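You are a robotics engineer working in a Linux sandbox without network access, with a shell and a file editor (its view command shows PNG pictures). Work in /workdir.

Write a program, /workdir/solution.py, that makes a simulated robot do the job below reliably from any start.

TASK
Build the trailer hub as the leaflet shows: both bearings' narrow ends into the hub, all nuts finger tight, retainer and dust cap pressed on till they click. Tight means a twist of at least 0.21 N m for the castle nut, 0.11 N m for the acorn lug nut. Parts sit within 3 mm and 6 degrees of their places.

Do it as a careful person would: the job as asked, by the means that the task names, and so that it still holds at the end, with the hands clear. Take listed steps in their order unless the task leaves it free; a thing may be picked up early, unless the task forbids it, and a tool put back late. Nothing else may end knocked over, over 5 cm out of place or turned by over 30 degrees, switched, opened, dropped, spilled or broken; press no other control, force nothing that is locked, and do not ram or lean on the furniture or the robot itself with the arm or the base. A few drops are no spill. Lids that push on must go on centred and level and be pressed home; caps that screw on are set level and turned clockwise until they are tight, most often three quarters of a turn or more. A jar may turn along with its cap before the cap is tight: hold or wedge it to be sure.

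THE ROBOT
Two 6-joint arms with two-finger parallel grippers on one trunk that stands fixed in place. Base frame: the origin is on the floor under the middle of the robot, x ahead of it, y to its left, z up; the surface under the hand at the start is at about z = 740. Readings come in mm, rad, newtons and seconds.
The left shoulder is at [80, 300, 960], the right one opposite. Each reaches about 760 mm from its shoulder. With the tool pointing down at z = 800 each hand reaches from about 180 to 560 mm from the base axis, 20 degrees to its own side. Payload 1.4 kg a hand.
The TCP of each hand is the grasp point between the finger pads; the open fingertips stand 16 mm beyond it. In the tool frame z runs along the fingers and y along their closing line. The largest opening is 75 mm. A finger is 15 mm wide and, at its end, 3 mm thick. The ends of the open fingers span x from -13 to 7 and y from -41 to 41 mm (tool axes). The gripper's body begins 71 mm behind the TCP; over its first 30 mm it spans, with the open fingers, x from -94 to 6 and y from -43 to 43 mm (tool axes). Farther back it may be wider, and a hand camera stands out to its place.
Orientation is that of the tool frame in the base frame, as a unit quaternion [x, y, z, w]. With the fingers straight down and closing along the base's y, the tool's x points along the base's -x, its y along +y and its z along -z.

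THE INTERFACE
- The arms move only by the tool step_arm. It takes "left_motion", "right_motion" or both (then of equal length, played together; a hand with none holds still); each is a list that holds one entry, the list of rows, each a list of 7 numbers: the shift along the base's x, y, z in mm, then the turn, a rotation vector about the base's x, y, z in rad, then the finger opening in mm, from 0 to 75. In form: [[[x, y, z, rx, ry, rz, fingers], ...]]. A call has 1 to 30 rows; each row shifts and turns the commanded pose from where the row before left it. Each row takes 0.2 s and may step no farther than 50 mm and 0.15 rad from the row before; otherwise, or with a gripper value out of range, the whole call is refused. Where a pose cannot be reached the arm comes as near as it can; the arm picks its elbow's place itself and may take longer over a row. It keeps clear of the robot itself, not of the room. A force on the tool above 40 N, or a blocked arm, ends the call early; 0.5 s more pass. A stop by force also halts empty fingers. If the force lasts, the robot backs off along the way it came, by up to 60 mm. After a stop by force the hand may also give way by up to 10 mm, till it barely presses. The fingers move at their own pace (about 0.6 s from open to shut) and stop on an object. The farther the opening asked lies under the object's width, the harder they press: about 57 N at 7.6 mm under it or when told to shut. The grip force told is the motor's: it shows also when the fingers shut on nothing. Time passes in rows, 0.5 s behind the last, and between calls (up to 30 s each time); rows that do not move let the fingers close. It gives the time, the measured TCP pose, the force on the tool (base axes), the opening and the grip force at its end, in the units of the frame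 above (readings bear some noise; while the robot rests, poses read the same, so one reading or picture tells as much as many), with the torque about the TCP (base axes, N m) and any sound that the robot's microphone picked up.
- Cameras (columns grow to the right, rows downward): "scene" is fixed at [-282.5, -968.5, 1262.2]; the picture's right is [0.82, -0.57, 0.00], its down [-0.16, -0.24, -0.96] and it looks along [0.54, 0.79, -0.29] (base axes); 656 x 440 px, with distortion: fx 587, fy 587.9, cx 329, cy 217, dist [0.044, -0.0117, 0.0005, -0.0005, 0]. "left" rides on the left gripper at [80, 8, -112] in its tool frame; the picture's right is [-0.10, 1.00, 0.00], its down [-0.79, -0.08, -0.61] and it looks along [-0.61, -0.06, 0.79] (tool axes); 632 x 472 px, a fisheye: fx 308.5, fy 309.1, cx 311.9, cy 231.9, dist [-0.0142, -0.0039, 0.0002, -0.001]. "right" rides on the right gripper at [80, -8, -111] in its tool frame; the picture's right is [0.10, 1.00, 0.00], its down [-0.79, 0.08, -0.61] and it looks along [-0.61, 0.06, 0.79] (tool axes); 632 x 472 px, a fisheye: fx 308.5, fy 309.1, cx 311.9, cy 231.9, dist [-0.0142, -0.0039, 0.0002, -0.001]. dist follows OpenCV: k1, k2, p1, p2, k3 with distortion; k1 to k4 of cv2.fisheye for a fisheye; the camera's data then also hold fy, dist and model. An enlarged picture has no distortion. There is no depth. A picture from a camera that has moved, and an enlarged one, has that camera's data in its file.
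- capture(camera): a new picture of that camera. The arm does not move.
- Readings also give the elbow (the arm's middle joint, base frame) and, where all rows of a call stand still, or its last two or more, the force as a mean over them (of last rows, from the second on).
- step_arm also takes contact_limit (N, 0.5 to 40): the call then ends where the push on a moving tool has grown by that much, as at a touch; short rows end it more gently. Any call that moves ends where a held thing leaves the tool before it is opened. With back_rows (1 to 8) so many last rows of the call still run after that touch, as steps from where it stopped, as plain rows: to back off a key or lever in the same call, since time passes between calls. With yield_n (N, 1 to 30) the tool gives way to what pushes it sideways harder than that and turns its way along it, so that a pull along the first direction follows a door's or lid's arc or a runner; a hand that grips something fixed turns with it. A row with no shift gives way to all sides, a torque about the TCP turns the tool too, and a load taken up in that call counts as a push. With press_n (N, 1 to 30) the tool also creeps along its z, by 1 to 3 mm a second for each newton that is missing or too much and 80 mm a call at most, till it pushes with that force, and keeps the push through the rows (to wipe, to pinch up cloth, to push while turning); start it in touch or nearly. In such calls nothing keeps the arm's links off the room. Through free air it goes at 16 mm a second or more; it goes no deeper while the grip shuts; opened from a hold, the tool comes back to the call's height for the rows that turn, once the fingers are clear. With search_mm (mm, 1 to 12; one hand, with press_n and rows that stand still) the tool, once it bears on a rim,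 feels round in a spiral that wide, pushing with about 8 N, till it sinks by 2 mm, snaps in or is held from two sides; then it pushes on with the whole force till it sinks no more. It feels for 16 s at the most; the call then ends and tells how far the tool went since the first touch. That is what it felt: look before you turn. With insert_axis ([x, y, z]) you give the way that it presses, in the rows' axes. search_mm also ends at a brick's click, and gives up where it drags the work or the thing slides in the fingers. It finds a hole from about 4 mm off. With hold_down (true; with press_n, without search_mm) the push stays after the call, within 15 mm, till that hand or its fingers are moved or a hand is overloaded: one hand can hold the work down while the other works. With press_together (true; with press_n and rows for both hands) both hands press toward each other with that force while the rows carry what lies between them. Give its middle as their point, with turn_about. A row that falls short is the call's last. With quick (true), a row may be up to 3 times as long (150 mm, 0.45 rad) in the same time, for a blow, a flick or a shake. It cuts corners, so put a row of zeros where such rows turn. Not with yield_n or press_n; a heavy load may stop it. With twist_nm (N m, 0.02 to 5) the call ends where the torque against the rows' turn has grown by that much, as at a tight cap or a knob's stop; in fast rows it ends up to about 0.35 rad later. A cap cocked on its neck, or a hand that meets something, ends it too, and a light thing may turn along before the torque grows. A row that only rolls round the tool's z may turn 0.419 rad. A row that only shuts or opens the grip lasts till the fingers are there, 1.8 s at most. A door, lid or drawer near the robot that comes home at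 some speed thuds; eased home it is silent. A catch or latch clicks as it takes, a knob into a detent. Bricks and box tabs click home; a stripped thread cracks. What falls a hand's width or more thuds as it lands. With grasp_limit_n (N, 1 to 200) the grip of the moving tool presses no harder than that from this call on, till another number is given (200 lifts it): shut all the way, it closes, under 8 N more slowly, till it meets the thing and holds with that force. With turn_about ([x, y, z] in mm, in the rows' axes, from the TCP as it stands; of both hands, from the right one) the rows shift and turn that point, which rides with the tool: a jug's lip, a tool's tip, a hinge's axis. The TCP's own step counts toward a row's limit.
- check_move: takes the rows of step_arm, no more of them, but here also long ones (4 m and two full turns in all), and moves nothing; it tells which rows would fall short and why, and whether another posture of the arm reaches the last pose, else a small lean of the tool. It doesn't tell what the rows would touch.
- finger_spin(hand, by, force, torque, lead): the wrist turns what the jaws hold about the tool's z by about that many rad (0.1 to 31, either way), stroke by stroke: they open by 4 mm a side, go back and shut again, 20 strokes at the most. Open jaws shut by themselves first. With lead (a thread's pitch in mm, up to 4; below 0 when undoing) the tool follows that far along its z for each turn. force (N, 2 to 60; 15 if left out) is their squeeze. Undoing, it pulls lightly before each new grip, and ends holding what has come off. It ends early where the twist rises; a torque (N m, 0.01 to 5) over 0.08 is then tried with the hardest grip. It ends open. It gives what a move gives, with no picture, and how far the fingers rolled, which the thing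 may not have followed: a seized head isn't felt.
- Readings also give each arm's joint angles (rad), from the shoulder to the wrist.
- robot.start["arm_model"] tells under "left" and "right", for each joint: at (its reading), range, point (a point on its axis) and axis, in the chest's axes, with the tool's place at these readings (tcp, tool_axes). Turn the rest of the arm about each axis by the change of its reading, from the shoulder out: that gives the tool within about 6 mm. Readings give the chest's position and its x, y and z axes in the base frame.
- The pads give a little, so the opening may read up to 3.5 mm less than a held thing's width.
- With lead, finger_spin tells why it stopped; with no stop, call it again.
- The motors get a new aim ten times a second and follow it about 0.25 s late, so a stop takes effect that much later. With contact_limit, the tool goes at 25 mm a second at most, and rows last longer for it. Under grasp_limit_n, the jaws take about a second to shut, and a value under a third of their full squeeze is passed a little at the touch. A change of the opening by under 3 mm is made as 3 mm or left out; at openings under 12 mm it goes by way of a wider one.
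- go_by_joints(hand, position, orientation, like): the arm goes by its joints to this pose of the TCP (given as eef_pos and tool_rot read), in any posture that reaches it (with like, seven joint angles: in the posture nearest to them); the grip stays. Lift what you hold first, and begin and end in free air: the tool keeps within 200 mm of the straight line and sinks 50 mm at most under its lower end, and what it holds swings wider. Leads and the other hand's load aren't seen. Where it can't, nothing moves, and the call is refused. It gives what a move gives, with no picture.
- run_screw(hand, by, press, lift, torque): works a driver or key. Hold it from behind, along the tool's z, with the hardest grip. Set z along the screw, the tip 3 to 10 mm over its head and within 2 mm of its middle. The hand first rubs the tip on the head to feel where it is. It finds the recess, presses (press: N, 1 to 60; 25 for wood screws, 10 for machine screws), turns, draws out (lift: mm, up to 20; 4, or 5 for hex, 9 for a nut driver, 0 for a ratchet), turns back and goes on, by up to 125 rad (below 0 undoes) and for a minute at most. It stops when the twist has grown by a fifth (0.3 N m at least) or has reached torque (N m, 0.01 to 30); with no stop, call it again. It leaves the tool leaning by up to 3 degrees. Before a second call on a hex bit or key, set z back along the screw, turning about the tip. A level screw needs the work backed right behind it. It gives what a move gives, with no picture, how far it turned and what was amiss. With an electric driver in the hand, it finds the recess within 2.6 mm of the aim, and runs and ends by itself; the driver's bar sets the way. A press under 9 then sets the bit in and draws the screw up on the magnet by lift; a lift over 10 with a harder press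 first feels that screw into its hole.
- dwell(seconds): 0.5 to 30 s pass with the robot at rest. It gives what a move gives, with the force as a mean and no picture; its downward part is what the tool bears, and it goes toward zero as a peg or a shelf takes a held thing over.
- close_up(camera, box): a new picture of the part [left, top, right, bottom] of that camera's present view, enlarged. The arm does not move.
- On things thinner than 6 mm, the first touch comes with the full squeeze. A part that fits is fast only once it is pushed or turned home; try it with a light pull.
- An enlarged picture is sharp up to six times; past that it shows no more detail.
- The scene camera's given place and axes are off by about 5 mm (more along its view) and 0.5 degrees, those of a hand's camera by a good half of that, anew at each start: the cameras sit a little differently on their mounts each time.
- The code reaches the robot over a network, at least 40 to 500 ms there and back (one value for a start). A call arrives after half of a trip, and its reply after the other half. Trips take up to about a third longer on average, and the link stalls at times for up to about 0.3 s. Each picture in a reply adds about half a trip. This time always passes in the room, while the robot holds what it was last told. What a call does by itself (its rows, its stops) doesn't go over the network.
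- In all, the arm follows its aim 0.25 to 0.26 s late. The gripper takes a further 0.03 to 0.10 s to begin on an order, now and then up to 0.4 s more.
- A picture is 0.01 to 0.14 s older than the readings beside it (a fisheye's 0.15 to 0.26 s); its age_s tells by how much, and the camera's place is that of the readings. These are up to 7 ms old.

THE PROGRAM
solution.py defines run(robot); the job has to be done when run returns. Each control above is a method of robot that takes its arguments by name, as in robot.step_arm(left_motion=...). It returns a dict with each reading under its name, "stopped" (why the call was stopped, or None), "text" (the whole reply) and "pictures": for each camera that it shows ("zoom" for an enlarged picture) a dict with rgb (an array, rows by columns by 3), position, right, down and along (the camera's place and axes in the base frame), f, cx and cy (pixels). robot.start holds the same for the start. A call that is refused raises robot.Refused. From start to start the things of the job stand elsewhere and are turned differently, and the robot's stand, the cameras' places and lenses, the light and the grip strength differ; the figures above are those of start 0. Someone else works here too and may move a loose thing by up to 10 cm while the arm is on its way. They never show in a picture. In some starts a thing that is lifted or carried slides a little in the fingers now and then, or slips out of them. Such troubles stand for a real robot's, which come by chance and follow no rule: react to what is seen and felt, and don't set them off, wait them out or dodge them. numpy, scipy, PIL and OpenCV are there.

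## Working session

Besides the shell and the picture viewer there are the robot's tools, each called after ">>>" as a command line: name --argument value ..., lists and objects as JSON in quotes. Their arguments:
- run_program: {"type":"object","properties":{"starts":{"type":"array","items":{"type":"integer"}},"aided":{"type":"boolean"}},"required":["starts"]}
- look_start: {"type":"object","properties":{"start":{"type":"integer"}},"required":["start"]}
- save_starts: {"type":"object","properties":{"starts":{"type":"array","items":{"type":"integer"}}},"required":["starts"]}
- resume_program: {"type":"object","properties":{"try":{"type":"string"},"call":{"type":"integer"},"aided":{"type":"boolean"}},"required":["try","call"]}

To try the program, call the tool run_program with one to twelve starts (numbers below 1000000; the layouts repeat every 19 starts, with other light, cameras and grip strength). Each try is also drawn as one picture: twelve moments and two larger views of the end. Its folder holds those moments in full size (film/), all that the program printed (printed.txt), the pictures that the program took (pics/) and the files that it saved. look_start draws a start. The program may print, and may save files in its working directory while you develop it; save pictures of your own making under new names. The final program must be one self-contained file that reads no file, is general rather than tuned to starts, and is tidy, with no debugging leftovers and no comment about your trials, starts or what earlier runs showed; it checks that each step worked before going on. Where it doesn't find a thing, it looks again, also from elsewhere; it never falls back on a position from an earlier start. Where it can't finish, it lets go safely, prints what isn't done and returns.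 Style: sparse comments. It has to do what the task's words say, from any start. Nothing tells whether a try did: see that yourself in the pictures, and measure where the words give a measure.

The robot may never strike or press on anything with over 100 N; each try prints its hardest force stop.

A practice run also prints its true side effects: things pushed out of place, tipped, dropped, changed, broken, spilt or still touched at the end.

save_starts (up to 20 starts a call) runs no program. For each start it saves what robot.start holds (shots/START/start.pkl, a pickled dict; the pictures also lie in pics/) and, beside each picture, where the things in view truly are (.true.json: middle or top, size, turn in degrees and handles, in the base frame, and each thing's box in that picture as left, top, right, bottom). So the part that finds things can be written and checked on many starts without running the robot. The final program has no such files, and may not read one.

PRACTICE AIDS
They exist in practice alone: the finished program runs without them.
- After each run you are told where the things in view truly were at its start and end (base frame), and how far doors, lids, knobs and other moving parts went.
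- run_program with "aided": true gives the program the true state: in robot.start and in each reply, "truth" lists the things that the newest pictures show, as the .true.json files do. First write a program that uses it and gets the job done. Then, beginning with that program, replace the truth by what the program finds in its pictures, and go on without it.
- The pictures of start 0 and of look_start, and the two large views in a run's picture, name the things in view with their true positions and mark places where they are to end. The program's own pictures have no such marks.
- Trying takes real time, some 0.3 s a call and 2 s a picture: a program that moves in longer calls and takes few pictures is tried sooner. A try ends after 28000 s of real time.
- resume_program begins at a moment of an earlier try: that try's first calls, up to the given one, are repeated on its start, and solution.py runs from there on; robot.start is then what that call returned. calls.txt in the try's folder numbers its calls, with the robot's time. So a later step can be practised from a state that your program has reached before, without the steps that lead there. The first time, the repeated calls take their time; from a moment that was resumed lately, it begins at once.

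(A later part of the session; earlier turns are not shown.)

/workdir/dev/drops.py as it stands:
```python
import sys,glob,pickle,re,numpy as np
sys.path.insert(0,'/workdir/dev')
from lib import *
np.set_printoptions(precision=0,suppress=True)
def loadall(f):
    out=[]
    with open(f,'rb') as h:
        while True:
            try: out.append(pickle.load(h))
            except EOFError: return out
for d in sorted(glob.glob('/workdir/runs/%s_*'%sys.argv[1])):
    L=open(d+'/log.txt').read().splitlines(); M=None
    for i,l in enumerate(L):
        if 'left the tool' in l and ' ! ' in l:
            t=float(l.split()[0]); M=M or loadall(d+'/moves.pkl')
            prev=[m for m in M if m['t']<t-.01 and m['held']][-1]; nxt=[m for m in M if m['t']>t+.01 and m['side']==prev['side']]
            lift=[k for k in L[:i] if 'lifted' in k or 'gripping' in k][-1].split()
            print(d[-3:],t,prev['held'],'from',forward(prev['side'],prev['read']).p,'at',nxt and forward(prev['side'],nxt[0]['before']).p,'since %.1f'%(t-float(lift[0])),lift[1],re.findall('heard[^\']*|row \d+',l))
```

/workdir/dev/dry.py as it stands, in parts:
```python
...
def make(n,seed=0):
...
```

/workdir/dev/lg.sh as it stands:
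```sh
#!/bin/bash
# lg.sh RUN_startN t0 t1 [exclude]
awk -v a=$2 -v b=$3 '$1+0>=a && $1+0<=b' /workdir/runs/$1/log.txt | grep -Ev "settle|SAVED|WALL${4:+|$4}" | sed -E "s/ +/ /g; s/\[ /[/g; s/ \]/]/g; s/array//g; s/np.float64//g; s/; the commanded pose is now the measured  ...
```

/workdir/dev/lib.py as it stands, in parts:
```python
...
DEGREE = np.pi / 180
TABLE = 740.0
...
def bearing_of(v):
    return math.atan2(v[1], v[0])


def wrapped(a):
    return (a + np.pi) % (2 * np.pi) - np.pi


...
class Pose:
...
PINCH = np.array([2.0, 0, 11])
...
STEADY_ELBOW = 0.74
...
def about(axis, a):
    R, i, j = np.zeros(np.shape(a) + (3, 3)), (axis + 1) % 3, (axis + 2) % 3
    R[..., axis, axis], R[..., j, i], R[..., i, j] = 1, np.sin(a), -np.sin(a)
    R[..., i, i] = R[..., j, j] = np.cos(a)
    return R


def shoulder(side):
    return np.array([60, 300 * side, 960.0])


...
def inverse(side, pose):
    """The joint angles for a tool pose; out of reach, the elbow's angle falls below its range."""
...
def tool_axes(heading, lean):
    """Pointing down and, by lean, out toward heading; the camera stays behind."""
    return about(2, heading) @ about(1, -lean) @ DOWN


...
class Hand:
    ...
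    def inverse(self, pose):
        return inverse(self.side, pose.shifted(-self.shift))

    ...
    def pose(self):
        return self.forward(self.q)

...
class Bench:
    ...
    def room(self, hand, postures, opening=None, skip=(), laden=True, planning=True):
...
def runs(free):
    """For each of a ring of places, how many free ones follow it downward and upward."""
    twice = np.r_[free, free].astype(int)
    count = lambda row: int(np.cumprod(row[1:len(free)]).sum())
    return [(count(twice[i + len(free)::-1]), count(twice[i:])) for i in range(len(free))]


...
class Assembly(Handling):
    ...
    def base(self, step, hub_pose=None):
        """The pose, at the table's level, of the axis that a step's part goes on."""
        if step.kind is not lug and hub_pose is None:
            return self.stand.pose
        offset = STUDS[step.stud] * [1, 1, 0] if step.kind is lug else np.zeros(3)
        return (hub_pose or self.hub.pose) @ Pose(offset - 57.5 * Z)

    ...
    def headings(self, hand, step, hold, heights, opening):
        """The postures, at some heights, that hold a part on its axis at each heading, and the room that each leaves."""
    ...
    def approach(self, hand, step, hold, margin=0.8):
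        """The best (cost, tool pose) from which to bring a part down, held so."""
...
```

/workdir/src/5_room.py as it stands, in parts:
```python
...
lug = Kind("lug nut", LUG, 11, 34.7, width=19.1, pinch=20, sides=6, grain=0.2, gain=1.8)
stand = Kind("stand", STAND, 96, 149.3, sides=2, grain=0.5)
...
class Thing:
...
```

```bash
cd /workdir; grep -E "TROUBLE|STEP|wrench|spun hub" runs/058_start142/log.txt | grep -v import | cut -c1-190; cat dev/dry.py; cat dev/t_wr.py
```

```text
 190.7 STEP 0 grease seal
 205.6 TROUBLE grease seal 0 Trouble('no free grasp') ['fit', 'put_on', 'fetch', 'take', 'cheapest']
 268.2 STEP 1 inner bearing
 320.5 STEP 2 hub
 427.6 STEP 3 outer bearing
 469.6 STEP 4 washer
 583.0 STEP 5 castle nut
 671.8 TROUBLE castle nut 0 Trouble('stopped in row 17 (left hand): the held thing left the tool; the commanded pose is now the measured one') ['fit', 'put_on', 'bring_on', 'enter', 'sink', 
 677.4   wrench 30 43.60 50.00 130.00
 816.6 STEP 6 retainer
 853.8 TROUBLE retainer 0 Trouble("something is in the fingers' way") ['fit', 'put_on', 'fetch', 'shift', 'restage', 'take', 'pick_up', 'close_in']
 952.9 STEP 7 dust cap
1024.8 STEP 8 lug nut
1096.0   wrench 35 34.10 0.00 90.00
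1412.9 STEP 9 lug nut
1476.2   wrench 40 34.10 50.00 100.00
1706.2 STEP 10 lug nut
1718.3   spun hub 74.48 2 False
1732.6   spun hub 70.00 2 False
1746.8   spun hub 70.00 2 False
1821.3 TROUBLE lug nut 0 Trouble('stopped in row 7 (left hand): the held thing left the tool; the commanded pose is now the measured one') ['fit', 'put_on', 'bring_on', 'travel', 'follow', '
2080.6 TROUBLE lug nut 1 Missing('cannot find the lug nut') ['fit', 'run_down', 'judge']
2337.6 TROUBLE lug nut 2 Trouble('the lug nut sits askew') ['fit', 'run_down', 'judge']
2351.5   spun hub 70.00 1 True
2363.8   spun hub 65.00 2 False
2377.8   spun hub 65.00 2 False
2470.6 TROUBLE lug nut 3 Trouble("something is in the fingers' way") ['fit', 'put_on', 'fetch', 'shift', 'restage', 'take', 'pick_up', 'close_in']
2554.2 TROUBLE lug nut 4 Trouble('stopped in row 6 (left hand): the held thing left the tool; the commanded pose is now the measured one') ['fit', 'put_on', 'fetch', 'shift', 'restage', 'tak
2780.3 TROUBLE lug nut 5 Trouble('cannot get the lug nut ready') ['fit', 'put_on', 'fetch']
2987.4 TROUBLE lug nut 6 Trouble('cannot get the lug nut ready') ['fit', 'put_on', 'fetch']
3119.5 TROUBLE lug nut 7 Trouble('stopped in row 6 (left hand): the held thing left the tool; the commanded pose is now the measured one') ['fit', 'put_on', 'fetch', 'shift', 'restage', 'tak
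3265.1 TROUBLE lug nut 8 Trouble('the arm fell short') ['fit', 'put_on', 'fetch', 'shift', 'restage', 'take', 'pick_up', 'close_in', 'dip', 'send']
import sys,os,time,pickle,types,traceback; sys.path.insert(0,'/workdir/dev')
import lib,devtools,aid,fake
from lib import *
os.makedirs('/tmp/dry',exist_ok=True); os.chdir('/tmp/dry')
TRUTH=pickle.load(open('/workdir/dev/truth.pkl','rb')); hub.weight=0
def send(h,aims,**o):
    B=h.B; qs=[]
    for a in aims:
        f=friction(h.side,h.read); h.read=np.clip(h.read,a+SAG-f,a+SAG+f); qs.append(h.q)
    h.aim=np.array(aims[-1]); B.t+=.2*len(aims)+.7; h.reply=dict(h.reply)
    h.reply[h.name+'_gripper_width']=max(h.opening,B.nut.kind.width-.6) if B.nut else h.opening if h.opening not in (0,34) else (h.held or B.aimed).kind.width
    skip=[t for t in B.things if np.linalg.norm(t.pose@(t.kind.pinch*Z)-h.pose@PINCH)<(14 if t.kind is not hub else 30)]
    if len(qs)>2 and h.opening>0:
        r=B.room(h,np.array(qs),h.width,skip,laden=False).min()
        if r<-3.6: B.bumps.append((round(float(r)),B.step,[f.name for f in traceback.extract_stack()][-5:-2]))
Hand.send=send; Hand.anchor=lambda h:None; Hand.call=lambda h,*a,**k:None
Hand.look=lambda h,*s: (setattr(h.B,'pics',h.B.pics+1),types.SimpleNamespace(pose=h.eye))[1]
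Hand.push=lambda h,f,p: setattr(h,'clicks',h.clicks+1)
class Dry(Job):
    nut=aimed=None; step=None
    def survey(s,first=()):
        if not s.nudged: raise Trouble('survey asked')
        t,s.nudged=s.nudged,None; t.pose=t.pose.shifted(first[0]-t.centre); s.things.append(t); s.notes.append('NUDGE')
    def nudge(s,t): s.nudged=t; super().nudge(t)
    nudged=None
    def calibrate(s,h): pass
    def see(s,hand,thing,reach,picture=None,others=()): s.pics+=1; s.aimed=thing; return thing.pose
    def feel(s,*a): pass
    def grasped(s,h,k): return True
    def sight(s,hand,step,picture): return s.base(step)
    def inspect(s,step,highest,least=0): return Pose(s.base(step)@(step.seat*Z),s.started.pose.R)
    def touch_down(s,hand,point,most,step=4):
        if hand.held: hand.line(hand.pose.shifted(-8*Z))
    def restage(s,t,w,b): super().restage(t,w,b); s.notes.append(("BOLD:" if b else "re:")+t.kind.name[:3])
    def bring_on(s,step): s.notes.append('%s%+d'%(step.kind.name[:3].upper(),lean_of(s.left.hold))); super().bring_on(step)
    def stroke(s,hand,step,arc):
        super().stroke(hand,step,arc); s.turned+=arc; return s.turned>4
    def tighten(s,hand,step): super().tighten(hand,step); return True
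    def screw(s,step,nut):
        s.nut,s.turned=nut,0; w=s.wrench(step); s.notes.append('w%d/%d'%(w.gape-step.kind.width+.1,w.span/DEGREE+.1)); super().screw(step,nut); s.nut=None
    def fit(s,step): s.step=step.kind.name; s.turned=0; super().fit(step)
    def recover(s,step,t):
        s.notes.append('!!'+str(t))
        if s.setbacks>2: raise SystemError
        super().recover(step,t)
def make(n,seed=0):
    B=Dry(fake.Fake(n)); B.random=np.random.default_rng(seed); B.t=B.pics=0; B.notes=[]; B.bumps=[]; devtools.D.clock=lambda:B.t
    for h in B.hands: h.B=B
    B.stand=Thing(stand,Pose([*aid.STANDS[n],TABLE])); B.mat=GRID[...,0]>235; B.unknown=[solid([860,200,0],0,1000,(100,240))]; rnd=np.random.default_rng(seed)
    for t in TRUTH[n]:
        k=aid.kind_of(t); c=np.array(t['centre'],float)
        if 'board' in t['name']: B.board=Thing(board,Pose([*c[:2],TABLE],about(2,t['yaw']*DEGREE)))
        elif 'leaflet' in t['name']:
            R=about(2,((t['yaw']+45)%90-45)*DEGREE); x,y,_=R.T@c; x-=min(t['size'][:2])/2+5
            B.unknown=[solid(R@[x+100+14*j,y,TABLE],0,40*j+40,(100-14*j,240),bearing_of(R[:,0])) for j in range(7)]
        elif k:
            tilt=t['tilt'] if k is not outer else 180-t['tilt']
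            B.things.append(Thing(k,k.posed(c,about(2,(t['yaw']+(90 if k is lug else 0))*DEGREE+np.pi*seed)@about(1,tilt*DEGREE)@Z,np.pi/6 if k is lug else rnd.uniform(0,6))))
    for t in B.things:
        if .1<angle(t.pose.axis,Z)<1 and t.kind is not lug:
            ups=[a for a in np.arange(36)*10*DEGREE if B.ground(t.centre+about(2,a)@X*t.kind.radius)>TABLE]
            if ups: t.pose=t.kind.posed(t.centre,about(2,bearing_of(-sum(about(2,a)@X for a in ups)))@about(1,angle(t.pose.axis,Z))@Z)
    for h in B.hands: h.read=inverse(h.side,Pose([380,300*h.side,1000],DOWN))
    return B
if __name__=='__main__':
  seed=int(sys.argv[1])
  for n in map(int,sys.argv[2:]):
    os.makedirs('/tmp/dry/%d'%n,exist_ok=True); os.chdir('/tmp/dry/%d'%n); open('log.txt','w'); B=make(n,seed); t0=time.process_time()
    try: B.assemble(); B.leave(); res='OK'
    except Exception as e: res='FAIL '+repr(e); log(traceback.format_exc())
    print(n,len(B.things)+len(B.mounted),res,'t%d p%d cpu%d'%(B.t,B.pics,time.process_time()-t0),' '.join(B.notes)[:330],'BUMPS %s'%sorted(B.bumps)[:1] if B.bumps else '',flush=True)
import dry,devtools
from dry import *
devtools.D.on=False
for xy in ((550,150),(500,150),(500,200),(450,100),(500,300)):
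    B=make(9); B.things=[]; B.stand=Thing(stand,Pose([*xy,TABLE])); B.board=None; st=B.steps[8]; out=[]
    near=bearing_of(shoulder(1)-B.stand.pose.p)
    for a in range(-150,181,30):
        B.hub=Thing(hub,Pose(B.stand.pose@(57.5*Z),about(2,near+(a-72*st.stud)*DEGREE)))
        B.mounted=[B.hub,Thing(cap,B.stand.pose@Pose(128.5*Z))]
        B.mounted+=[Thing(lug,Pose(B.base(s)@(109.6*Z))) for s in B.steps[9:]]
        d=np.linalg.norm((B.base(st).p-shoulder(1))[:2])
        try:
            w=B.wrench(st); q,_=B.headings(B.left,st,w.hold,(st.seat,),w.gape); i=int(round(w.first/DEGREE/10)); n=int(round(w.span/DEGREE/10))
            e=min(q[(i-k)%36,0,2] for k in range(n+1)); s='%d/%d e%.2f'%(lean_of(w.hold),w.span/DEGREE+.1,e)
        except Trouble: s='none'
        leans=[l for l in range(-45,50,15) if B.approach(B.left,st,Pose(20*Z-tool_axes(0,l*DEGREE)@PINCH,tool_axes(0,l*DEGREE)).inv)]
        out.append('%d:d%d %s L%d'%(a,d,s,len(leans)))
    print(xy,' | '.join(out))
```

```bash
cd /workdir; cat > dev/t_wr2.py <<'E'
import dry,devtools,sys
from dry import *
devtools.D.on=False
xy=(550,150)
B=make(9); B.things=[]; B.stand=Thing(stand,Pose([*xy,TABLE])); B.board=None; st=B.steps[8]
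near=bearing_of(shoulder(1)-B.stand.pose.p); hand=B.left
for a in (-156,-144,-132,132,144,156,180):
    B.hub=Thing(hub,Pose(B.stand.pose@(57.5*Z),about(2,near+(a-72*st.stud)*DEGREE)))
    B.mounted=[B.hub,Thing(cap,B.stand.pose@Pose(128.5*Z))]
    if len(sys.argv)>1: B.mounted+=[Thing(lug,Pose(B.base(s)@(109.6*Z))) for s in B.steps[9:]]
    d=np.linalg.norm((B.base(st).p-shoulder(1))[:2]); out=[]
    for lean in range(-45,56,5):
        R=tool_axes(0,lean*DEGREE); hold=Pose(24*Z-R@PINCH,R).inv
        q,rooms=B.headings(hand,st,hold,(st.seat,st.seat+7),lug.width+10)
        ok=rooms>0.8; steady=ok&(q[:,:,2].min(1)>STEADY_ELBOW)
        best=lambda ok:max([r[0]*10 for r,o in zip(runs(ok),ok) if o],default=-1)
        if best(ok)>=0: out.append('%d:%d(%d)'%(lean,best(ok),best(steady)))
    leans=[l for l in range(-45,51,5) if B.approach(B.left,st,Pose(20*Z-tool_axes(0,l*DEGREE)@PINCH,tool_axes(0,l*DEGREE)).inv)]
    print(a,'d%d'%d,' '.join(out),'| L',leans)
E
cd dev; python3 t_wr2.py; echo; python3 t_wr2.py 1; cat ../src/5_room.py
```

```text
-156 d565 -45:0(0) -40:0(-1) -35:0(-1) 30:40(30) 35:40(40) 40:20(20) 45:10(10) 50:10(10) 55:20(10) | L [-45, -40, 30, 35, 40, 45, 50]
-144 d559 -45:0(0) -40:10(10) -35:10(0) -30:0(0) -25:0(0) 25:30(-1) 30:40(30) 35:40(30) 40:20(20) 45:20(20) 50:30(20) 55:30(20) | L [-45, -40, -35, -30, -25, 30, 35, 40, 45, 50]
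-132 d552 -45:10(10) -40:10(10) -35:10(0) -30:10(0) -25:0(0) -20:0(0) 25:60(30) 30:30(30) 35:30(30) 40:30(30) 45:30(30) 50:40(30) 55:40(40) | L [-45, -40, -35, -30, -25, -20, 25, 30, 35, 40, 45, 50]
132 d552 -45:0(0) -40:0(0) -35:0(0) -30:0(0) -25:0(0) -20:0(-1) 25:60(20) 30:30(20) 35:30(20) 40:30(30) 45:30(30) 50:30(30) 55:30(30) | L [-45, -40, -35, -30, -25, 25, 30, 35, 40, 45, 50]
144 d559 -45:0(0) -40:0(0) -35:0(0) -30:0(0) -25:0(-1) 25:40(-1) 30:40(30) 35:40(40) 40:20(20) 45:20(20) 50:20(20) 55:20(20) | L [-45, -40, -35, -30, 30, 35, 40, 45, 50]
156 d565 -40:0(0) -35:0(0) -30:0(0) -25:0(-1) 30:40(40) 35:40(40) 40:20(20) 45:10(10) 50:10(10) 55:10(10) | L [-45, -40, -35, -30, 30, 35, 40, 45, 50]
180 d569 -45:0(-1) 30:60(40) 35:40(40) 40:20(20) 45:10(10) | L [-45, -40, 35]

-156 d565 30:40(30) 35:40(40) 40:20(20) 45:10(10) 50:10(10) 55:20(10) | L [30, 35, 40, 45, 50]
-144 d559 -45:0(0) -40:0(0) -35:0(-1) -25:0(0) 25:30(-1) 30:40(30) 35:40(30) 40:20(20) 45:20(20) 50:30(20) 55:30(20) | L [-45, -40, -35, -30, -25, 30, 35, 40, 45, 50]
-132 d552 -45:10(10) -40:10(10) -35:10(0) -30:10(0) -25:0(0) -20:0(0) 25:60(30) 30:30(30) 35:30(30) 40:30(30) 45:30(30) 50:40(30) 55:40(40) | L [-45, -40, -35, -30, -25, -20, 25, 30, 35, 40, 45, 50]
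132 d552 -45:0(0) -40:0(0) -35:0(0) -30:0(0) -25:0(0) -20:0(-1) 25:60(20) 30:30(20) 35:30(20) 40:30(30) 45:30(30) 50:30(30) 55:30(30) | L [-45, -40, -35, -30, -25, 25, 30, 35, 40, 45, 50]
144 d559 -45:0(0) -40:0(0) -35:0(0) -30:0(0) -25:0(-1) 25:40(-1) 30:40(30) 35:40(40) 40:20(20) 45:20(20) 50:20(20) 55:20(20) | L [-45, -40, -35, -30, 30, 35, 40, 45, 50]
156 d565 -25:0(-1) 30:40(40) 35:40(40) 40:20(20) 45:10(10) 50:10(10) 55:10(10) | L [-30, 30, 35, 40, 45, 50]
180 d569 30:60(40) 35:40(40) 40:20(20) 45:10(10) | L [35]
# ---------------------------------------------------------------- things and free room

class Kind:
    def __init__(self, name, shape, radius, height, width=None, pinch=6.0, sides=0, grain=0.25, gain=1.0, weight=0.0):
        self.name, self.shape, self.radius, self.height = name, shape, radius, height
        self.width, self.pinch, self.sides, self.grain, self.gain = width or 2 * radius, pinch, sides, grain, gain
        self.middle, self.span, self.weight = height / 2, math.hypot(radius, height / 2), weight

    def spins(self, pose):
        """The poses that look different when the thing is turned about its axis."""
        return [pose @ Pose(R=about(2, a)) for a in (np.arange(6) * np.pi / 3 / self.sides if self.sides else [0.0])]

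    def nearest(self, pose, like):
        """Of the poses that look the same, the one most like another."""
        if not self.sides:
            return Pose(pose.p, swing(like.axis, pose.axis) @ like.R)
        return max((pose @ Pose(R=about(2, 2 * np.pi * k / self.sides)) for k in range(self.sides)),
                   key=lambda same: same.R[:, 0] @ like.R[:, 0])

    def posed(self, centre, axis, spin=0.0):
        """The pose with this middle and axis; unspun, its y is level."""
        R = about(2, bearing_of(axis)) @ about(1, angle(axis, Z)) @ about(2, spin)
        return Pose(centre - self.middle * R[:, 2], R)

    def rise(self, axis):
        """How high the middle lies over the lowest point."""
        return self.middle * abs(axis[2]) + min(self.radius, self.width / 2 + 0.3) * math.hypot(*axis[:2])


def upended(shape, height):
    return [Lathe(np.vstack([piece.a, piece.b[-1:]])[::-1] * [1, -1] + [0, height], faint=(5, 6, 7))
            for piece in shape]


seal = Kind("grease seal", SEAL, 25, 9.6)
inner = Kind("inner bearing", BEARING, 21.4, 14.6)
outer = Kind("outer bearing", upended(BEARING, 14.6), 21.4, 14.6, pinch=14.5)
hub = Kind("hub", HUB, 72, 75, width=57.8, pinch=63, sides=5, grain=0.45, weight=7)
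washer = Kind("washer", WASHER, 18.5, 2.9, pinch=3)
castle = Kind("castle nut", CASTLE, 16.5, 16.2, width=28.6, pinch=8, sides=6, grain=0.2)
retainer = Kind("retainer", RETAINER, 19.9, 14.6, pinch=10)
cap = Kind("dust cap", CAP, 27.5, 36, width=49, pinch=20)
lug = Kind("lug nut", LUG, 11, 34.7, width=19.1, pinch=20, sides=6, grain=0.2, gain=1.8)
stand = Kind("stand", STAND, 96, 149.3, sides=2, grain=0.5)
board = Kind("board", BOARD, 177, 18, sides=1, grain=1.0)


class Thing:
    def __init__(self, kind, pose):
        self.kind, self.pose, self.evidence = kind, pose, 999.0

    @property
    def centre(self):
        return self.pose @ (self.kind.middle * Z)

    def solids(self):
        kind, axis, p, yaw = self.kind, self.pose.axis, self.pose.p, bearing_of(self.pose.R[:, 0])
        if kind is stand:
            return [solid(p, 0, 10, (60, 75), yaw), solid(p, 0, 52, (24, 24), yaw), solid(p + 44 * Z, 0, 7, (39, 39), yaw),
                    solid(p, 23.2, 58), solid(p, 19.1, 68), solid(p, 12.5, 131), solid(p, 9.4, 149.3),
                    *(solid(self.pose @ [x, y, 0], 6, 15) for x, y in rectangle(49.3, 64.3))]
        if kind is board:
            return [solid(p, 0, 10, (130, 120), yaw), solid(self.pose @ [85, 10, 0], 0, 18, (5, 13), yaw),
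                    *(solid(self.pose @ [x, y, 0], 6, 18) for x, y in PEGS)]
        if kind is hub and axis[2] > 0.97:
            return [solid(p, 29, 75), solid(p + 44 * Z, 72, 9), *(solid(top - 18 * Z, 6.5, 18) for top in self.pose @ STUDS)]
        level, rise = math.hypot(*axis[:2]), kind.rise(axis)
        if level > 0.8:
            return [solid(self.centre - rise * Z, 0, 2 * rise, (kind.middle, kind.radius), bearing_of(axis))]
        radius = kind.width / 2 if kind is cap and self.pose.p[2] > TABLE + 100 else kind.radius
        return [solid(self.centre - rise * Z, radius + kind.middle * level / 2, 2 * rise)]


def solid(foot, radius, height, half=(0, 0), yaw=0.0):
    """An upright box with rounded corners."""
    return [*foot[:2], math.cos(yaw), math.sin(yaw), *half, radius, foot[2], foot[2] + height]


def gaps(balls, solids):
    """The least room between each set of balls (x, y, z, radius) and the solids or the table."""
    x, y, z, radius = np.moveaxis(balls[..., None].astype(np.float32), -2, 0)
    cx, cy, c, s, a, b, r, z0, z1 = np.array(solids, np.float32).T
    u, v = abs((x - cx) * c + (y - cy) * s) - a, abs((y - cy) * c - (x - cx) * s) - b
    out = np.hypot(u.clip(0), v.clip(0)) + np.maximum(u, v).clip(None, 0) - r
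    over = np.maximum(z0 - z, z - z1)
    distance = np.hypot(out.clip(0), over.clip(0)) + np.maximum(out, over).clip(None, 0)
    return (distance - radius).min((-1, -2))


def gripper_balls(side, opening):
    rows = ((14.8, -5.5, 3, 1.5), (8, -10, 3, 2.2), (0, -16, 4, 2.9), (-12, -25, 4, 4.5), (-27, -37, 4, 6.5),
            (-45, -58, 4, 8.5), (-62, -84, 5, 10))
    return np.array([(x, way * (opening / 2 + r), z, r) for z, back, n, r in rows
                     for x in np.linspace(back, 7.3 - r, n) for way in (1, -1)]
                    + [(x, y, -70, 9) for x in np.linspace(-85, -2, 6) for y in np.linspace(-34, 34, 7)]
                    + [(-93, y, -62, 4) for y in np.linspace(-42, 42, 9)]
                    + [(x, y, -62, 3) for x in np.linspace(-82, 4, 8) for y in (-42, 42)]
                    + [(-44, 0, -112, 34), (-44, 0, -166, 42), (80, 8 * side, -111, 19)]
                    + [(x, 6 * side + y, -112, 13) for x in (8, 26, 44, 62) for y in (-8, 8)])


def part_balls(kind, hold):
    rings = [(29, 0), (29, 30), (72, 48), (50, 48)] if kind is hub else [(kind.radius, 0), (kind.radius, kind.height)]
    points = [(x, y, z) for radius, z in rings for x, y in polygon(radius, 14 if kind is hub else 8)]
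    return np.c_[hold @ (points + [(0, 0, 0)]), np.zeros(len(points) + 1)]


def arm_balls(hand, postures, tool):
    chain = frames(hand.side, np.atleast_2d(postures))
    (elbow, _), (wrist, _), (p, R) = chain[2], chain[3], chain[-1]
    forearm = elbow[:, None] + np.linspace(0, 1, 6)[:, None] * (wrist - elbow)[:, None]
    points = np.concatenate([p[:, None] + tool[:, :3] @ R.transpose(0, 2, 1), forearm], 1)
    return np.dstack([points + hand.shift, np.tile(np.r_[tool[:, 3], [45] * 6], (len(points), 1))])


def sweep(corners, step=0.05):
    """Postures along straight joint moves from corner to corner."""
    return np.vstack([np.linspace(a, b, int(abs((b - a) * [2, 2, 2, 1, 1, 1]).max() / step) + 2)[1:]
                      for a, b in zip(corners, corners[1:])])
```

```bash
cd /workdir; cat > dev/t_wr3.py <<'E'
import dry,devtools,sys
from dry import *
devtools.D.on=False
xy=(550,150)
B=make(9); B.things=[]; B.stand=Thing(stand,Pose([*xy,TABLE])); B.board=None; st=B.steps[8]
near=bearing_of(shoulder(1)-B.stand.pose.p); hand=B.left
for a in (144,):
  for pz in (24,28):
    B.hub=Thing(hub,Pose(B.stand.pose@(57.5*Z),about(2,near+(a-72*st.stud)*DEGREE)))
    B.mounted=[B.hub,Thing(cap,B.stand.pose@Pose(128.5*Z))]
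    out=bearing_of(B.base(st).p-shoulder(1))
    print('a',a,'pz',pz,'centre dir rel',wrapped(bearing_of(B.base(st).p-B.stand.pose.p)-out)/DEGREE)
    for lean in range(20,56,5):
        R=tool_axes(0,lean*DEGREE); hold=Pose(pz*Z-R@PINCH,R).inv; row=[]
        for h in range(-80,81,10):
            tool=Pose(B.base(st).p)@Pose(st.seat*Z,about(2,out+h*DEGREE))@hold.inv
            q=hand.inverse(tool); r=B.room(hand,q[None],lug.width+10,laden=False)[0]
            row.append('%4.2f/%3d'%(q[2],r) if q[2]>0.3 else '   -    ')
        print(lean,' '.join(row))
E
cd dev; python3 t_wr3.py
```

```text
a 144 pz 24 centre dir rel -32.559104072206914
20    -        -        -        -        -        -        -        -        -        -        -        -        -        -        -        -        -    
25    -        -        -        -        -     0.54/  8 0.65/  8 0.70/  7 0.72/  4 0.70/  2 0.65/  1 0.54/  1    -        -        -        -        -    
30    -        -        -     0.51/  6 0.74/  8 0.86/  8 0.94/  8 0.99/  4 1.00/  1 0.99/  0 0.94/  0 0.86/  0 0.74/  2 0.51/  6    -        -        -    
35    -        -     0.40/  0 0.77/  2 0.96/  7 1.07/  8 1.15/  5 1.19/  1 1.21/ -1 1.19/ -3 1.15/ -2 1.07/  0 0.96/  2 0.77/  7 0.40/  8    -        -    
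40    -        -     0.66/ -3 0.95/  0 1.12/  4 1.24/  7 1.32/  2 1.36/ -1 1.38/ -4 1.36/ -5 1.32/ -4 1.24/ -1 1.12/  3 0.95/  7 0.66/  8    -        -    
45    -        -     0.82/ -5 1.09/ -2 1.26/  2 1.38/  3 1.46/  0 1.51/ -4 1.52/ -6 1.51/ -7 1.46/ -5 1.38/ -1 1.26/  3 1.09/  7 0.82/  8    -        -    
50    -        -     0.94/ -8 1.20/ -4 1.38/  0 1.51/  0 1.59/ -2 1.64/ -6 1.65/ -8 1.64/ -8 1.59/ -5 1.51/ -1 1.38/  3 1.20/  7 0.94/  8    -        -    
55    -     0.49/-10 1.04/-10 1.31/ -6 1.49/ -4 1.62/ -4 1.70/ -4 1.75/ -8 1.77/-10 1.75/ -9 1.70/ -6 1.62/ -1 1.49/  3 1.31/  8 1.04/  8 0.49/  8    -    
a 144 pz 28 centre dir rel -32.559104072206914
20    -        -        -        -        -        -        -        -        -        -        -        -        -        -        -        -        -    
25    -        -        -        -        -     0.50/  9 0.62/  9 0.68/  9 0.70/  6 0.68/  4 0.62/  4 0.50/  4    -        -        -        -        -    
30    -        -        -     0.47/  7 0.72/  9 0.85/  9 0.93/  9 0.97/  5 0.99/  3 0.97/  2 0.93/  1 0.85/  2 0.72/  4 0.47/  7    -        -        -    
35    -        -     0.31/  1 0.76/  4 0.94/  8 1.06/  9 1.14/  6 1.18/  2 1.20/  0 1.18/  0 1.14/  0 1.06/  1 0.94/  3 0.76/  7 0.31/  9    -        -    
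40    -        -     0.64/ -2 0.93/  0 1.11/  5 1.23/  7 1.31/  2 1.35/  0 1.37/ -2 1.35/ -3 1.31/ -2 1.23/  0 1.11/  3 0.93/  8 0.64/  8    -        -    
45    -        -     0.80/ -5 1.07/ -2 1.25/  2 1.37/  5 1.45/  0 1.50/ -4 1.52/ -5 1.50/ -5 1.45/ -4 1.37/ -1 1.25/  3 1.07/  8 0.80/  8    -        -    
50    -        -     0.92/ -8 1.20/ -4 1.38/  0 1.50/  3 1.58/ -2 1.63/ -6 1.65/ -8 1.63/ -8 1.58/ -5 1.50/ -1 1.38/  4 1.20/  8 0.92/  8    -        -    
55    -     0.45/-10 1.03/-10 1.30/ -6 1.49/ -1 1.61/  0 1.70/ -4 1.75/ -8 1.76/-10 1.75/ -9 1.70/ -6 1.61/ -1 1.49/  4 1.30/  8 1.03/  9 0.45/  9    -    
```

```bash
cd /workdir; grep -nE "^(LUG|CAP|STUDS|HUB|CASTLE|RETAINER)" -A3 src/2_shapes.py | cut -c1-220; cat src/3_pictures.py
```

```text
152:RETAINER = [Lathe([(17.5, 0), (19.85, 0), (19.85, 14), (19.42, 14.6), (9.9, 14.6), (9.9, 12.8), (17.5, 12.8), (17.5, 0)],
153-                  faint=(2, 5, 6))]
154:CAP = [Lathe([(23, 0), (24.6, 0), (24.5, 4), (27.4, 4), (27.5, 5.6), (24.5, 5.2), (24.7, 29.7), (23.6, 33.4),
155-              (12, 35.7), (0, 36)], faint=(2, 3, 6))]
156:CASTLE = [Block([(x, y, z) for radius, z in ((16.55, 0), (16.55, 11.4), (16, 12.4)) for x, y in polygon(radius, 6)], step=1.2),
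157-          *(prism(polygon(11.4, 6), z, z + 0.1, step=1.2, solid=False) for z in (0, 12.3)),
158-          *(Block([turn((k + 0.5) * np.pi / 3 * Z) @ [x, y, z] for x in (11.3, 13.65) for y in (-3.85, 3.85)
159-                   for z in (12.4, 16.2)], step=3.7) for k in range(6))]
160:LUG = [Lathe([(6.7, 6), (6.7, 0.9), (7.55, 0), (10, 0), (10.5, 0.5), (10.4, 6.2), (6.7, 6)], faint=(0, 4), step=1.5),
161-       prism(polygon(11.05, 6), 6.6, 27.5, step=1.2),
162-       Lathe([(9.35, 27.6), (8.95, 29.8), (7.75, 31.8), (5.5, 33.4), (2.9, 34.4), (0, 34.7)], faint=(1, 2, 3, 4), step=1.5)]
163:STUDS = np.array([(x, y, 70.5) for x, y in polygon(57.15, 5)])
164:HUB = [Lathe([(14.6, 0), (29, 0), (29, 44.2), (72, 44.2), (72, 52.3), (28.9, 52.3), (28.9, 60.8), (28.9, 75),
165-              (25, 74.9), (25, 68.5), (22, 68.5), (22, 60.2), (14.6, 60.2), (14.6, 0)], faint=(0, 2, 5), step=2.5),
166-       *(Lathe([(6.1, 52.4), (6.1, 69.5), (5.1, 70.5), (0, 70.5)], at=stud[:2], faint=(1, 2)) for stud in STUDS)]
167-STAND = [prism(rectangle(60, 75), 9.9, 10, step=4), prism(rectangle(60, 75), 0, 9.9, drawn=False),
# ---------------------------------------------------------------- pictures

class Picture:
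    """A picture with its camera at pose (x right, y down, z along the view)."""

    def __init__(self, data, pose):
        self.rgb, self.pose = np.ascontiguousarray(data["rgb"]), pose
        self.f = np.array([data["f"], data.get("fy", data["f"])])
        self.centre = np.array([data["cx"], data["cy"]])
        self.dist = data["dist"] if data.get("model") == "fisheye" else None

    def project(self, points):
        v = self.pose.inv @ points
        if self.dist is None:
            return self.centre + self.f * v[..., :2] / np.maximum(v[..., 2:], 1e-3)
        r = np.hypot(v[..., 0], v[..., 1]) + 1e-9
        t = np.arctan2(r, v[..., 2])
        k = self.dist
        t = np.where(t < 1.05, t * (1 + t * t * (k[0] + t * t * (k[1] + t * t * (k[2] + t * t * k[3])))), 9)
        return self.centre + self.f * v[..., :2] * (t / r)[..., None]

    def sample(self, points, grain):
        """The colours at an array of points about grain mm apart, and where they are known."""
        uv = self.project(points).astype(np.float32)
        shrink = grain * self.f[0] / np.linalg.norm(points[len(points) // 2, points.shape[1] // 2] - self.pose.p)
        rgb = cv2.GaussianBlur(self.rgb, (0, 0), 0.45 * shrink) if shrink > 1.3 else self.rgb
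        known = ((uv > 1) & (uv < np.array(rgb.shape[1::-1]) - 2)).all(-1)
        return cv2.remap(rgb, uv, None, cv2.INTER_LINEAR, borderMode=cv2.BORDER_REPLICATE), known


class Patch:
    """The part of a picture round a point, seen squarely, at grain mm a pixel."""

    def __init__(self, picture, point, half, grain, gain=1.0):
        eye = picture.pose.p
        self.pose = Pose(eye, swing(picture.pose.axis, point - eye) @ picture.pose.R)
        distance = np.linalg.norm(point - eye)
        self.grain, self.f, self.half = grain, distance / grain, int(half / grain)
        u, v = np.meshgrid(*2 * [np.arange(-self.half, self.half + 1) * grain])
        self.rgb, self.known = picture.sample(self.pose @ np.dstack([u, v, 0 * u + distance]), grain)
        tone = cv2.GaussianBlur(np.log(self.rgb.astype(np.float32) + 20), (0, 0), 0.8)
        gx, gy = (cv2.Sobel(tone, -1, i, 1 - i, scale=1 / 8) for i in (1, 0))
        self.tensor = np.dstack([(a * b).sum(2) for a, b in ((gx, gx), (gx, gy), (gy, gy))])
        self.tensor *= self.known[..., None] * np.float32(gain ** 2)

    def project(self, points, tangents):
        v, t = self.pose.inv @ points, tangents @ self.pose.R
        xy = v[:, :2] / v[:, 2:]
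        along = unit(t[:, :2] - xy * t[:, 2:])
        return self.half + self.f * xy, np.c_[-along[:, 1], along[:, 0]], v

    def covers(self, uv):
        i = np.clip(uv.round().astype(int), 0, 2 * self.half)
        return self.known[i[:, 1], i[:, 0]] & (abs(uv - self.half).max(1) < self.half - 1)

    @staticmethod
    def across(tensor, nx, ny):
        xx, xy, yy = np.moveaxis(tensor, -1, 0)
        energy = xx * nx * nx + 2 * xy * nx * ny + yy * ny * ny
        return np.sqrt(np.maximum(energy - 4 * (xx + yy - energy), 0))

    def profiles(self, uv, normal, offsets):
        at = (uv[:, None] + normal[:, None] * offsets[:, None]).astype(np.float32)
        return self.across(cv2.remap(self.tensor, at, None, cv2.INTER_LINEAR), normal[:, :1], normal[:, 1:])

    def responses(self):
        if not hasattr(self, "maps"):
            t = np.arange(12) * np.pi / 12
            self.maps = np.array([cv2.GaussianBlur(edginess(self.across(self.tensor, np.cos(a), np.sin(a)), 0.05),
                                                   (0, 0), 0.8) for a in t], np.float32)
        return self.maps


def edginess(strength, half=0.03):
    return strength ** 2 / (strength ** 2 + half ** 2)


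def search(patch, shape, pose, reach, others=(), count=1, samples=150):
    """Slide a shape across the patch by up to reach mm; gives the best (score, pose) pairs."""
    points, tangents = outline_of(shape, pose, patch.pose.p, others)
    if len(points) < 12:
        return []
    pick = np.linspace(0, len(points) - 1, min(samples, len(points))).astype(int)
    uv, normal, _ = patch.project(pose @ points[pick], tangents[pick] @ pose.R.T)
    n = max(1, int(reach / patch.grain))
    bins = np.round(np.arctan2(normal[:, 1], normal[:, 0]) / np.pi * 12).astype(int) % 12
    maps, total = patch.responses(), np.zeros((2 * n + 1, 2 * n + 1), np.float32)
    for (u, v), b in zip(uv.round().astype(int).tolist(), bins):
        u0, v0 = max(0, n - u), max(0, n - v)
        part = maps[b, max(0, v - n):max(0, v + n + 1), max(0, u - n):max(0, u + n + 1)]
        total[v0:v0 + part.shape[0], u0:u0 + part.shape[1]] += part
    peaks = np.argwhere(total == cv2.dilate(total, np.ones((5, 5))))
    peaks = peaks[np.argsort(-total[tuple(peaks.T)])[:count]]
    scale = (patch.pose.inv @ pose.p)[2] / patch.f
    return [(total[v, u] / len(pick), pose.shifted(patch.pose.R @ [u - n, v - n, 0] * scale)) for v, u in peaks]


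def refine(patch, shape, pose, prior, slack, others=(), reaches=(5, 4, 3, 2, 2)):
    """Pull a shape's edges onto those of the patch, held to prior within slack (mm, rad)."""
    stiff = np.repeat(1 / np.array(slack, float) ** 2, 3)
    points, tangents = outline_of(shape, pose, patch.pose.p, others)
    if len(points) < 12:
        return pose
    for reach in reaches:
        uv, normal, v = patch.project(pose @ points, tangents @ pose.R.T)
        offsets = np.arange(-reach - 1, reach + 1.1, 0.5)
        g = patch.profiles(uv, normal, offsets)
        left, mid, right = g[:, :-2], g[:, 1:-1], g[:, 2:]
        shift = offsets[1:-1] + 0.25 * (left - right) / np.minimum(left - 2 * mid + right, -1e-9)
        worth = edginess(mid) * ((mid > left) & (mid >= right))
        shift = np.where(worth > 0, shift, 99)
        push = patch.f / v[:, 2:] * np.c_[normal, -(normal * v[:, :2]).sum(1) / v[:, 2]] @ patch.pose.R.T
        J = np.c_[push, np.cross(points @ pose.R.T, push)]
        off = np.r_[pose.p - prior.p, rotvec(pose.R @ prior.R.T)]
        step = np.zeros(6)
        for width in (0.7 * reach, 0.5 * reach, 0.4 * reach):
            w = worth * np.exp(-0.5 * ((shift - (J @ step)[:, None]) / width) ** 2)
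            w /= (w.sum(1, keepdims=True) + 0.15) * (2 * width) ** 2
            step = np.linalg.solve(J.T * w.sum(1) @ J + np.diag(stiff), J.T @ (w * shift).sum(1) - stiff * off)
        pose = Pose(pose.p + step[:3], turn(step[3:]) @ pose.R)
    return pose


def match(patch, shape, pose, others=()):
    """The share of a shape's visible edges that lie on edges of the patch, and their number."""
    points, tangents = outline_of(shape, pose, patch.pose.p, others)
    uv, normal, _ = patch.project(pose @ points, tangents @ pose.R.T)
    inside = patch.covers(uv)
    if inside.sum() < 12:
        return 0.0, 0
    g = patch.profiles(uv[inside], normal[inside], np.arange(-2, 2.1, 0.5))
    peak = g[:, 2:-2].max(1)
    return float((edginess(peak) * (peak >= g.max(1) * 0.97)).mean()), int(inside.sum())


def locate(picture, kind, guesses, reach, slack, others=(), tries=3):
    """The pose near one of the guesses at which a kind of thing best fits the picture, and how well."""
    middle = kind.middle * Z
    coarse = Patch(picture, guesses[0] @ middle, kind.span + reach + 4, 2.4 * kind.grain, kind.gain)
    hits = [(score, pose, guess) for guess in guesses
            for score, pose in search(coarse, kind.shape, guess, reach, others, count=2)]
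    best, fine = (None, 0.0), None
    for _, pose, guess in sorted(hits, key=lambda hit: -hit[0])[:tries]:
        prior = Pose(pose.p, guess.R)
        pose = refine(coarse, kind.shape, pose, prior, slack, others, (4, 3, 2, 2))
        if fine is None or np.linalg.norm(pose.p - anchor) > 4:
            fine, anchor = Patch(picture, pose @ middle, kind.span + 8, kind.grain, kind.gain), pose.p
        pose = refine(fine, kind.shape, pose, prior, slack, others, (4, 3, 2))
        score = match(fine, kind.shape, pose, others)[0]
        if score > best[1]:
            best = pose, score
            shown = fine  #dev
    if best[0] is not None: trace(kind.name, shown, [(kind.shape, best[0], others)], best[1])  #dev
    return best
```

```bash
cd /workdir; cat src/6b_survey.py | sed -n 1,438p | grep -nE "mat\b|GRID|cell_of|def " | cut -c1-170; dev/lg.sh 058_start142 1746 1825 "settle|truth|cmp|WALL" | cut -c1-170; python3 dev/drops.py 058 | tail -12
```

```text
3:GRID = np.dstack(np.meshgrid(np.arange(170, 800, 2.0), np.arange(-420, 700, 2.0), [TABLE + 8], indexing="ij"))
8:def plan_view(hand, picture):
10:    rgb, known = picture.sample(GRID, 2)
11:    ray = (GRID - picture.pose.p) @ picture.pose.R @ hand.mount.R.T
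15:def disc(size):
19:def grown(mask, size):
23:def shrunk(mask, size):
27:def opened(mask, size):
31:def blobs(mask, least):
36:def hull_of(cells):
38:    return cv2.fillConvexPoly(np.zeros(GRID.shape[:2], np.uint8), corners, 1) > 0
41:def cell_of(points):
42:    return (points - GRID[0, 0])[..., :2] / 2
45:def on_ray(eye, points, height):
49:def shadow(solids, eye):
51:    mask = np.zeros(GRID.shape[:2], bool)
55:        mask |= hull_of(cell_of(on_ray(eye, points, TABLE + 8)))
59:def hues(rgb):
65:def green_plate(rgb, known):
67:    green = opened(known & (hues(rgb)[1] > 0.08) & (GRID[..., 1] > -200) & (GRID[..., 0] < 680), 5)
69:        x, y, _ = GRID[blob & green].T
73:def share_in_view(picture, thing):
78:def axes_at(tilts, count):
83:def ways_to_lie(kind, oddness):
93:def evidence(patch, shape, pose, others):
107:    def viewpoint(self, hand, point, distance, slant, heading):
112:    def usable(self, hand, pose):
116:    def overlook(self, hand, point, distance=400, aside=0.0, slant=0):
130:    def hand_for(self, point):
134:    def screens(hand):
138:    def tall(self, point, skip=None):
144:    def fix_camera(hand, pictures):
153:    def sight_landmark(self, hand, read, picture, thing, reach):
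165:    def calibrate(self, hand):
172:        def apply(x):
178:        def misfit(x):
191:    def find_stand(self, hand):
205:    def study_stand(self, hand, count):
219:    def get_bearings(self):
238:    def mosaic(self, views):
239:        """How much warmer in colour than the mat each cell is, by the steepest view of it, and which were seen."""
240:        warmth, steepest = np.zeros(GRID.shape[:2]), np.full(GRID.shape[:2], 0.45)
244:            steep = known * -unit(GRID - picture.pose.p)[..., 2]
250:    def find_board(self, views):
253:            (x, y), _, yaw = cv2.minAreaRect(GRID[blob][:, :2].astype(np.float32))
261:    def chart(self, warmth, known):
262:        """Mark out the mat and the leaflet, and see where the hub lies."""
263:        mat = opened(known & (warmth < 0.2), 9)
264:        self.mat = hull_of(np.argwhere(np.any(blobs(mat, 3000), 0)))
266:        grey = known & ~mat & ~shadow([s for t in (self.stand, self.board) if t for s in t.solids()], overhead)
267:        depth = cv2.distanceTransform((grey & self.mat).astype(np.uint8), cv2.DIST_L2, 5) * (GRID[..., 0] < 660)
270:            if self.find_hub(GRID[i, j]):
271:                grey &= np.linalg.norm((GRID - self.things[-1].centre)[..., :2], axis=-1) > 100
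274:        for blob in blobs(opened(grey & grown(self.mat, 41) & (GRID[..., 0] > 560) & (abs(GRID[..., 1] - 170) < 480), 31), 2000)[:1]:
275:            front = np.array([GRID[column.argmax(), j] for j, column in enumerate(blob.T) if column.any()])
284:    def find_hub(self, point):
304:    def grounded(self, thing, eye):
320:    def oddities(self, hand, picture, passed):
321:        """The cells in good view whose colour is not that of the mat, the board, the plate or a known thing."""
326:        known &= shrunk(self.mat, 13) & ~grown(hidden, 7) & (unit(GRID - eye)[..., 2] < -0.62) & ~passed
336:    def identify(self, hand, picture, spot, kinds):
342:        def attempt(kind, guesses, reach, count, doubt):
367:    def lacking(self, known=None):
373:    def take_fix(self, hand, picture):
384:    def scan(self, hand, picture):
387:        passed, kinds = np.zeros(GRID.shape[:2], bool), [kind for kind in self.lacking(self.mounted) if kind is not hub]
392:            cells = GRID[found[0]]
398:            passed |= np.linalg.norm(GRID - spot, axis=-1) < (8 if new else 26)
400:    def scan_flange(self, hand):
409:    def note(self, thing, weight):
419:    def survey(self, first=()):
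1746.8 spun hub 70.00 2 False
1746.8 hub [0.17 -1.63 -0.77] tilt 0.22 spun -68.22 0.65
1746.8 restage lug nut [395.78 -131.2 750.64] [(9.4, 'left'), (4.3, 'right')] rests [1.53 1.58 1.74 1.8 1.89 1.9]
1746.8 travel left [344. 455.33 1181.55] attempts 2 n 51
1758.2 travel right [387.36 -142.92 804.18] attempts 0 n 39
1764.0 see lug nut (([1.19, 2.08, -2.25]), 93.2) 0.71
1766.5 see lug nut (([1.7 , -1.87, -0.52]), 92.9) 0.71
1772.1 close in 0.20 [-0.72 0.21 -0.39]
1773.0 gripping, miss [2.7 -1.88 -0.43]
1776.5 lifted lug nut w 20.70 56.00
1776.5 feel lug nut [0. 2.71 0.27] [-0.17 0.34 -0.17] 0.72 w 20.70
1776.5 travel right [348.88 65.65 804.28] attempts 14 n 56
1791.3 see lug nut (([-0.69, -2.37, -1.01]), 0.7) 0.68
1791.3 put lug nut [357.68 63. 757.47] [-0.01 0.01 1.]
1791.3 travel right [357.48 -448.27 1170.57] attempts 0 n 71
1801.0 travel left [355.01 67.02 815.23] attempts 0 n 45
1806.7 see lug nut (([-1.68, -5.49, 2.83]), 1.4) 0.76
1808.5 see lug nut (([-0.09, 1.04, 0.26]), 1.0) 0.74
1814.2 close in -0.90 [1.35 -0.61 -0.58]
1815.0 gripping, miss [-1.71 0.73 0.63]
1818.4 lifted lug nut w 18.10 55.90
1818.4 feel lug nut [-2.53 -0.76 1.24] [0.1 0.05 -0.07] 0.77 w 18.10
1818.4 travel left [601.03 171.67 919.3] attempts 25 n 66
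1821.3 ! ['heard: thud, thud', 'stopped in row 7 (left hand): the held thing left the tool']
1821.3 TROUBLE lug nut 0 Trouble('stopped in row 7 (left hand): the held thing left the tool') ['fit', 'put_on', 'bring_on', 'travel', 'follow', 'send']
135 857.2 lug nut from [333.  40. 807.] at [337.  80. 847.] since 2.6 lifted ['row 6']
137 580.6 washer from [500. 299. 892.] at [421. 103. 811.] since 3.1 gripping, ['row 6']
137 1874.7 lug nut from [442. 303. 886.] at [ 345.  459. 1183.] since 3.2 gripping, ['row 6']
141 1662.0 lug nut from [527.  44. 816.] at [454.  10. 867.] since 4.0 lifted ['heard: thud', 'row 11']
142 671.8 castle nut from [548. 151. 905.] at [567. 149. 908.] since 27.2 lifted ['row 17']
142 1821.3 lug nut from [355.  61. 807.] at [379.  55. 928.] since 2.9 lifted ['heard: thud, thud', 'row 7']
142 2554.2 lug nut from [349.  95. 763.] at [ 354. -450. 1183.] since 3.2 gripping, ['row 6']
142 3119.5 lug nut from [445. 367. 769.] at [381. 104. 811.] since 3.4 gripping, ['row 6']
144 2183.1 lug nut from [354. -67. 807.] at [413. -22. 859.] since 3.4 lifted ['heard: thud', 'row 9']
148 418.5 castle nut from [361. -58. 760.] at [504. 358. 882.] since 3.8 gripping, ['row 7']
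150 1389.2 castle nut from [498. 197. 907.] at [520. 199. 906.] since 24.5 lifted ['row 18']/workdir/dev/drops.py:18: SyntaxWarning: invalid escape sequence '\d'
  print(d[-3:],t,prev['held'],'from',forward(prev['side'],prev['read']).p,'at',nxt and forward(prev['side'],nxt[0]['before']).p,'since %.1f'%(t-float(lift[0])),lift[1],re.findall('heard[^\']*|row \d+',l))
```

```bash
cd /workdir; cat /tmp/ed.py; grep -n "def outline_of" -A22 src/2_shapes.py; sed -n 73,77p src/6b_survey.py; sed -n 104,143p src/6b_survey.py
```

```text
def sub(f,a,b,n=1):
    f='/workdir/'+f; s=open(f).read(); assert s.count(a)>=1,(f,a); open(f,'w').write(s.replace(a,b) if n==0 else s.replace(a,b,n))
def cut(f,a,b,new):
    f='/workdir/'+f; s=open(f).read(); i=s.index(a); j=s.index(b,i+1) if b else len(s); open(f,'w').write(s[:i]+new+s[j:])
136:def outline_of(shape, pose, eye, others=()):
137-    """The edge points and tangents of a shape that can be seen from eye, in the shape's frame."""
138-    local = pose.inv @ eye
139-    points, tangents = map(np.vstack, zip(*(piece.edges(local) for piece in shape)))
140-    for pieces, where in [(shape, pose), *others]:
141-        into, seen_from = where.inv @ pose, where.inv @ eye
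142-        for piece in pieces:
143-            keep = ~piece.hides(into @ points, seen_from)
144-            points, tangents = points[keep], tangents[keep]
145-    return points, tangents
146-
147-
148-SEAL = [Lathe([(20.2, 0), (25, 0), (25.05, 9.5), (22, 9.8), (20.3, 9.7), (19.3, 8.6), (19.3, 0.9), (20.2, 0)], faint=(5, 6))]
149-BEARING = [Lathe([(13.87, 0), (21.35, 0), (21.35, 2.1), (19.5, 2.1), (17.5, 13), (17.9, 13), (17.9, 14.6), (13.87, 14.6),
150-                  (12.85, 13.55), (12.85, 0.95), (13.87, 0)], faint=(3, 4, 5))]
151-WASHER = [Lathe([(9.9, 0), (18.5, 0), (18.55, 2.5), (18.1, 2.9), (9.9, 2.9), (9.9, 0)], faint=(2,))]
152-RETAINER = [Lathe([(17.5, 0), (19.85, 0), (19.85, 14), (19.42, 14.6), (9.9, 14.6), (9.9, 12.8), (17.5, 12.8), (17.5, 0)],
153-                  faint=(2, 5, 6))]
154-CAP = [Lathe([(23, 0), (24.6, 0), (24.5, 4), (27.4, 4), (27.5, 5.6), (24.5, 5.2), (24.7, 29.7), (23.6, 33.4),
155-              (12, 35.7), (0, 36)], faint=(2, 3, 6))]
156-CASTLE = [Block([(x, y, z) for radius, z in ((16.55, 0), (16.55, 11.4), (16, 12.4)) for x, y in polygon(radius, 6)], step=1.2),
157-          *(prism(polygon(11.4, 6), z, z + 0.1, step=1.2, solid=False) for z in (0, 12.3)),
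158-          *(Block([turn((k + 0.5) * np.pi / 3 * Z) @ [x, y, z] for x in (11.3, 13.65) for y in (-3.85, 3.85)
def share_in_view(picture, thing):
    uv = picture.project(thing.pose @ outline_of(thing.kind.shape, thing.pose, picture.pose.p)[0])
    return ((uv > 0) & (uv < picture.rgb.shape[1::-1])).all(1).mean()




class Survey(Bench):
    def viewpoint(self, hand, point, distance, slant, heading):
        """The tool pose that shows a point from a distance, slant away from the vertical."""
        R = tool_axes(heading, slant - 13 * DEGREE)
        return Pose(point - distance * tool_axes(heading, slant)[:, 2] - R @ hand.mount.p, R)

    def usable(self, hand, pose):
        q = hand.inverse(pose)
        return hand.ease(q) > 0.03 and self.room(hand, q)[0] > 25

    def overlook(self, hand, point, distance=400, aside=0.0, slant=0):
        """Bring the camera over a point, about as asked, and take in the whole view."""
        self.make_way(hand)
        point = np.array([*point[:2], TABLE + 10])
        ahead = bearing_of(point - shoulder(hand.side))
        views = itertools.product(range(220, 700, 40), range(12, 64, 6), np.arange(-5, 6) * 0.3)
        for far, tilt, turned in sorted(views, key=lambda v: abs(v[0] - distance) / 5 + abs(v[1] - slant) + 18 * abs(v[2] - aside)):
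            pose = self.viewpoint(hand, point, far, tilt * DEGREE, ahead + turned)
            if self.usable(hand, pose):
                hand.opening = 75.0
                self.travel(hand, pose)
                return hand.look()
        raise Trouble("no view of the table")

    def hand_for(self, point):
        return self.left if point[1] > -10 else self.right

    @staticmethod
    def screens(hand):
        """What hides a part of the view: the fingers and what they hold."""
        return [(fingers(hand.width), hand.pose)] + ([(hand.held.kind.shape, hand.part)] if hand.held else [])

    def tall(self, point, skip=None):
        """The things that may hide a point."""
        return [t for t in (self.stand, *self.mounted, *self.things) if t is not skip and np.linalg.norm(t.centre - point) < 260
                and (t.kind.height > 40 or (t.kind is cap and t in self.mounted))]

    @staticmethod
```

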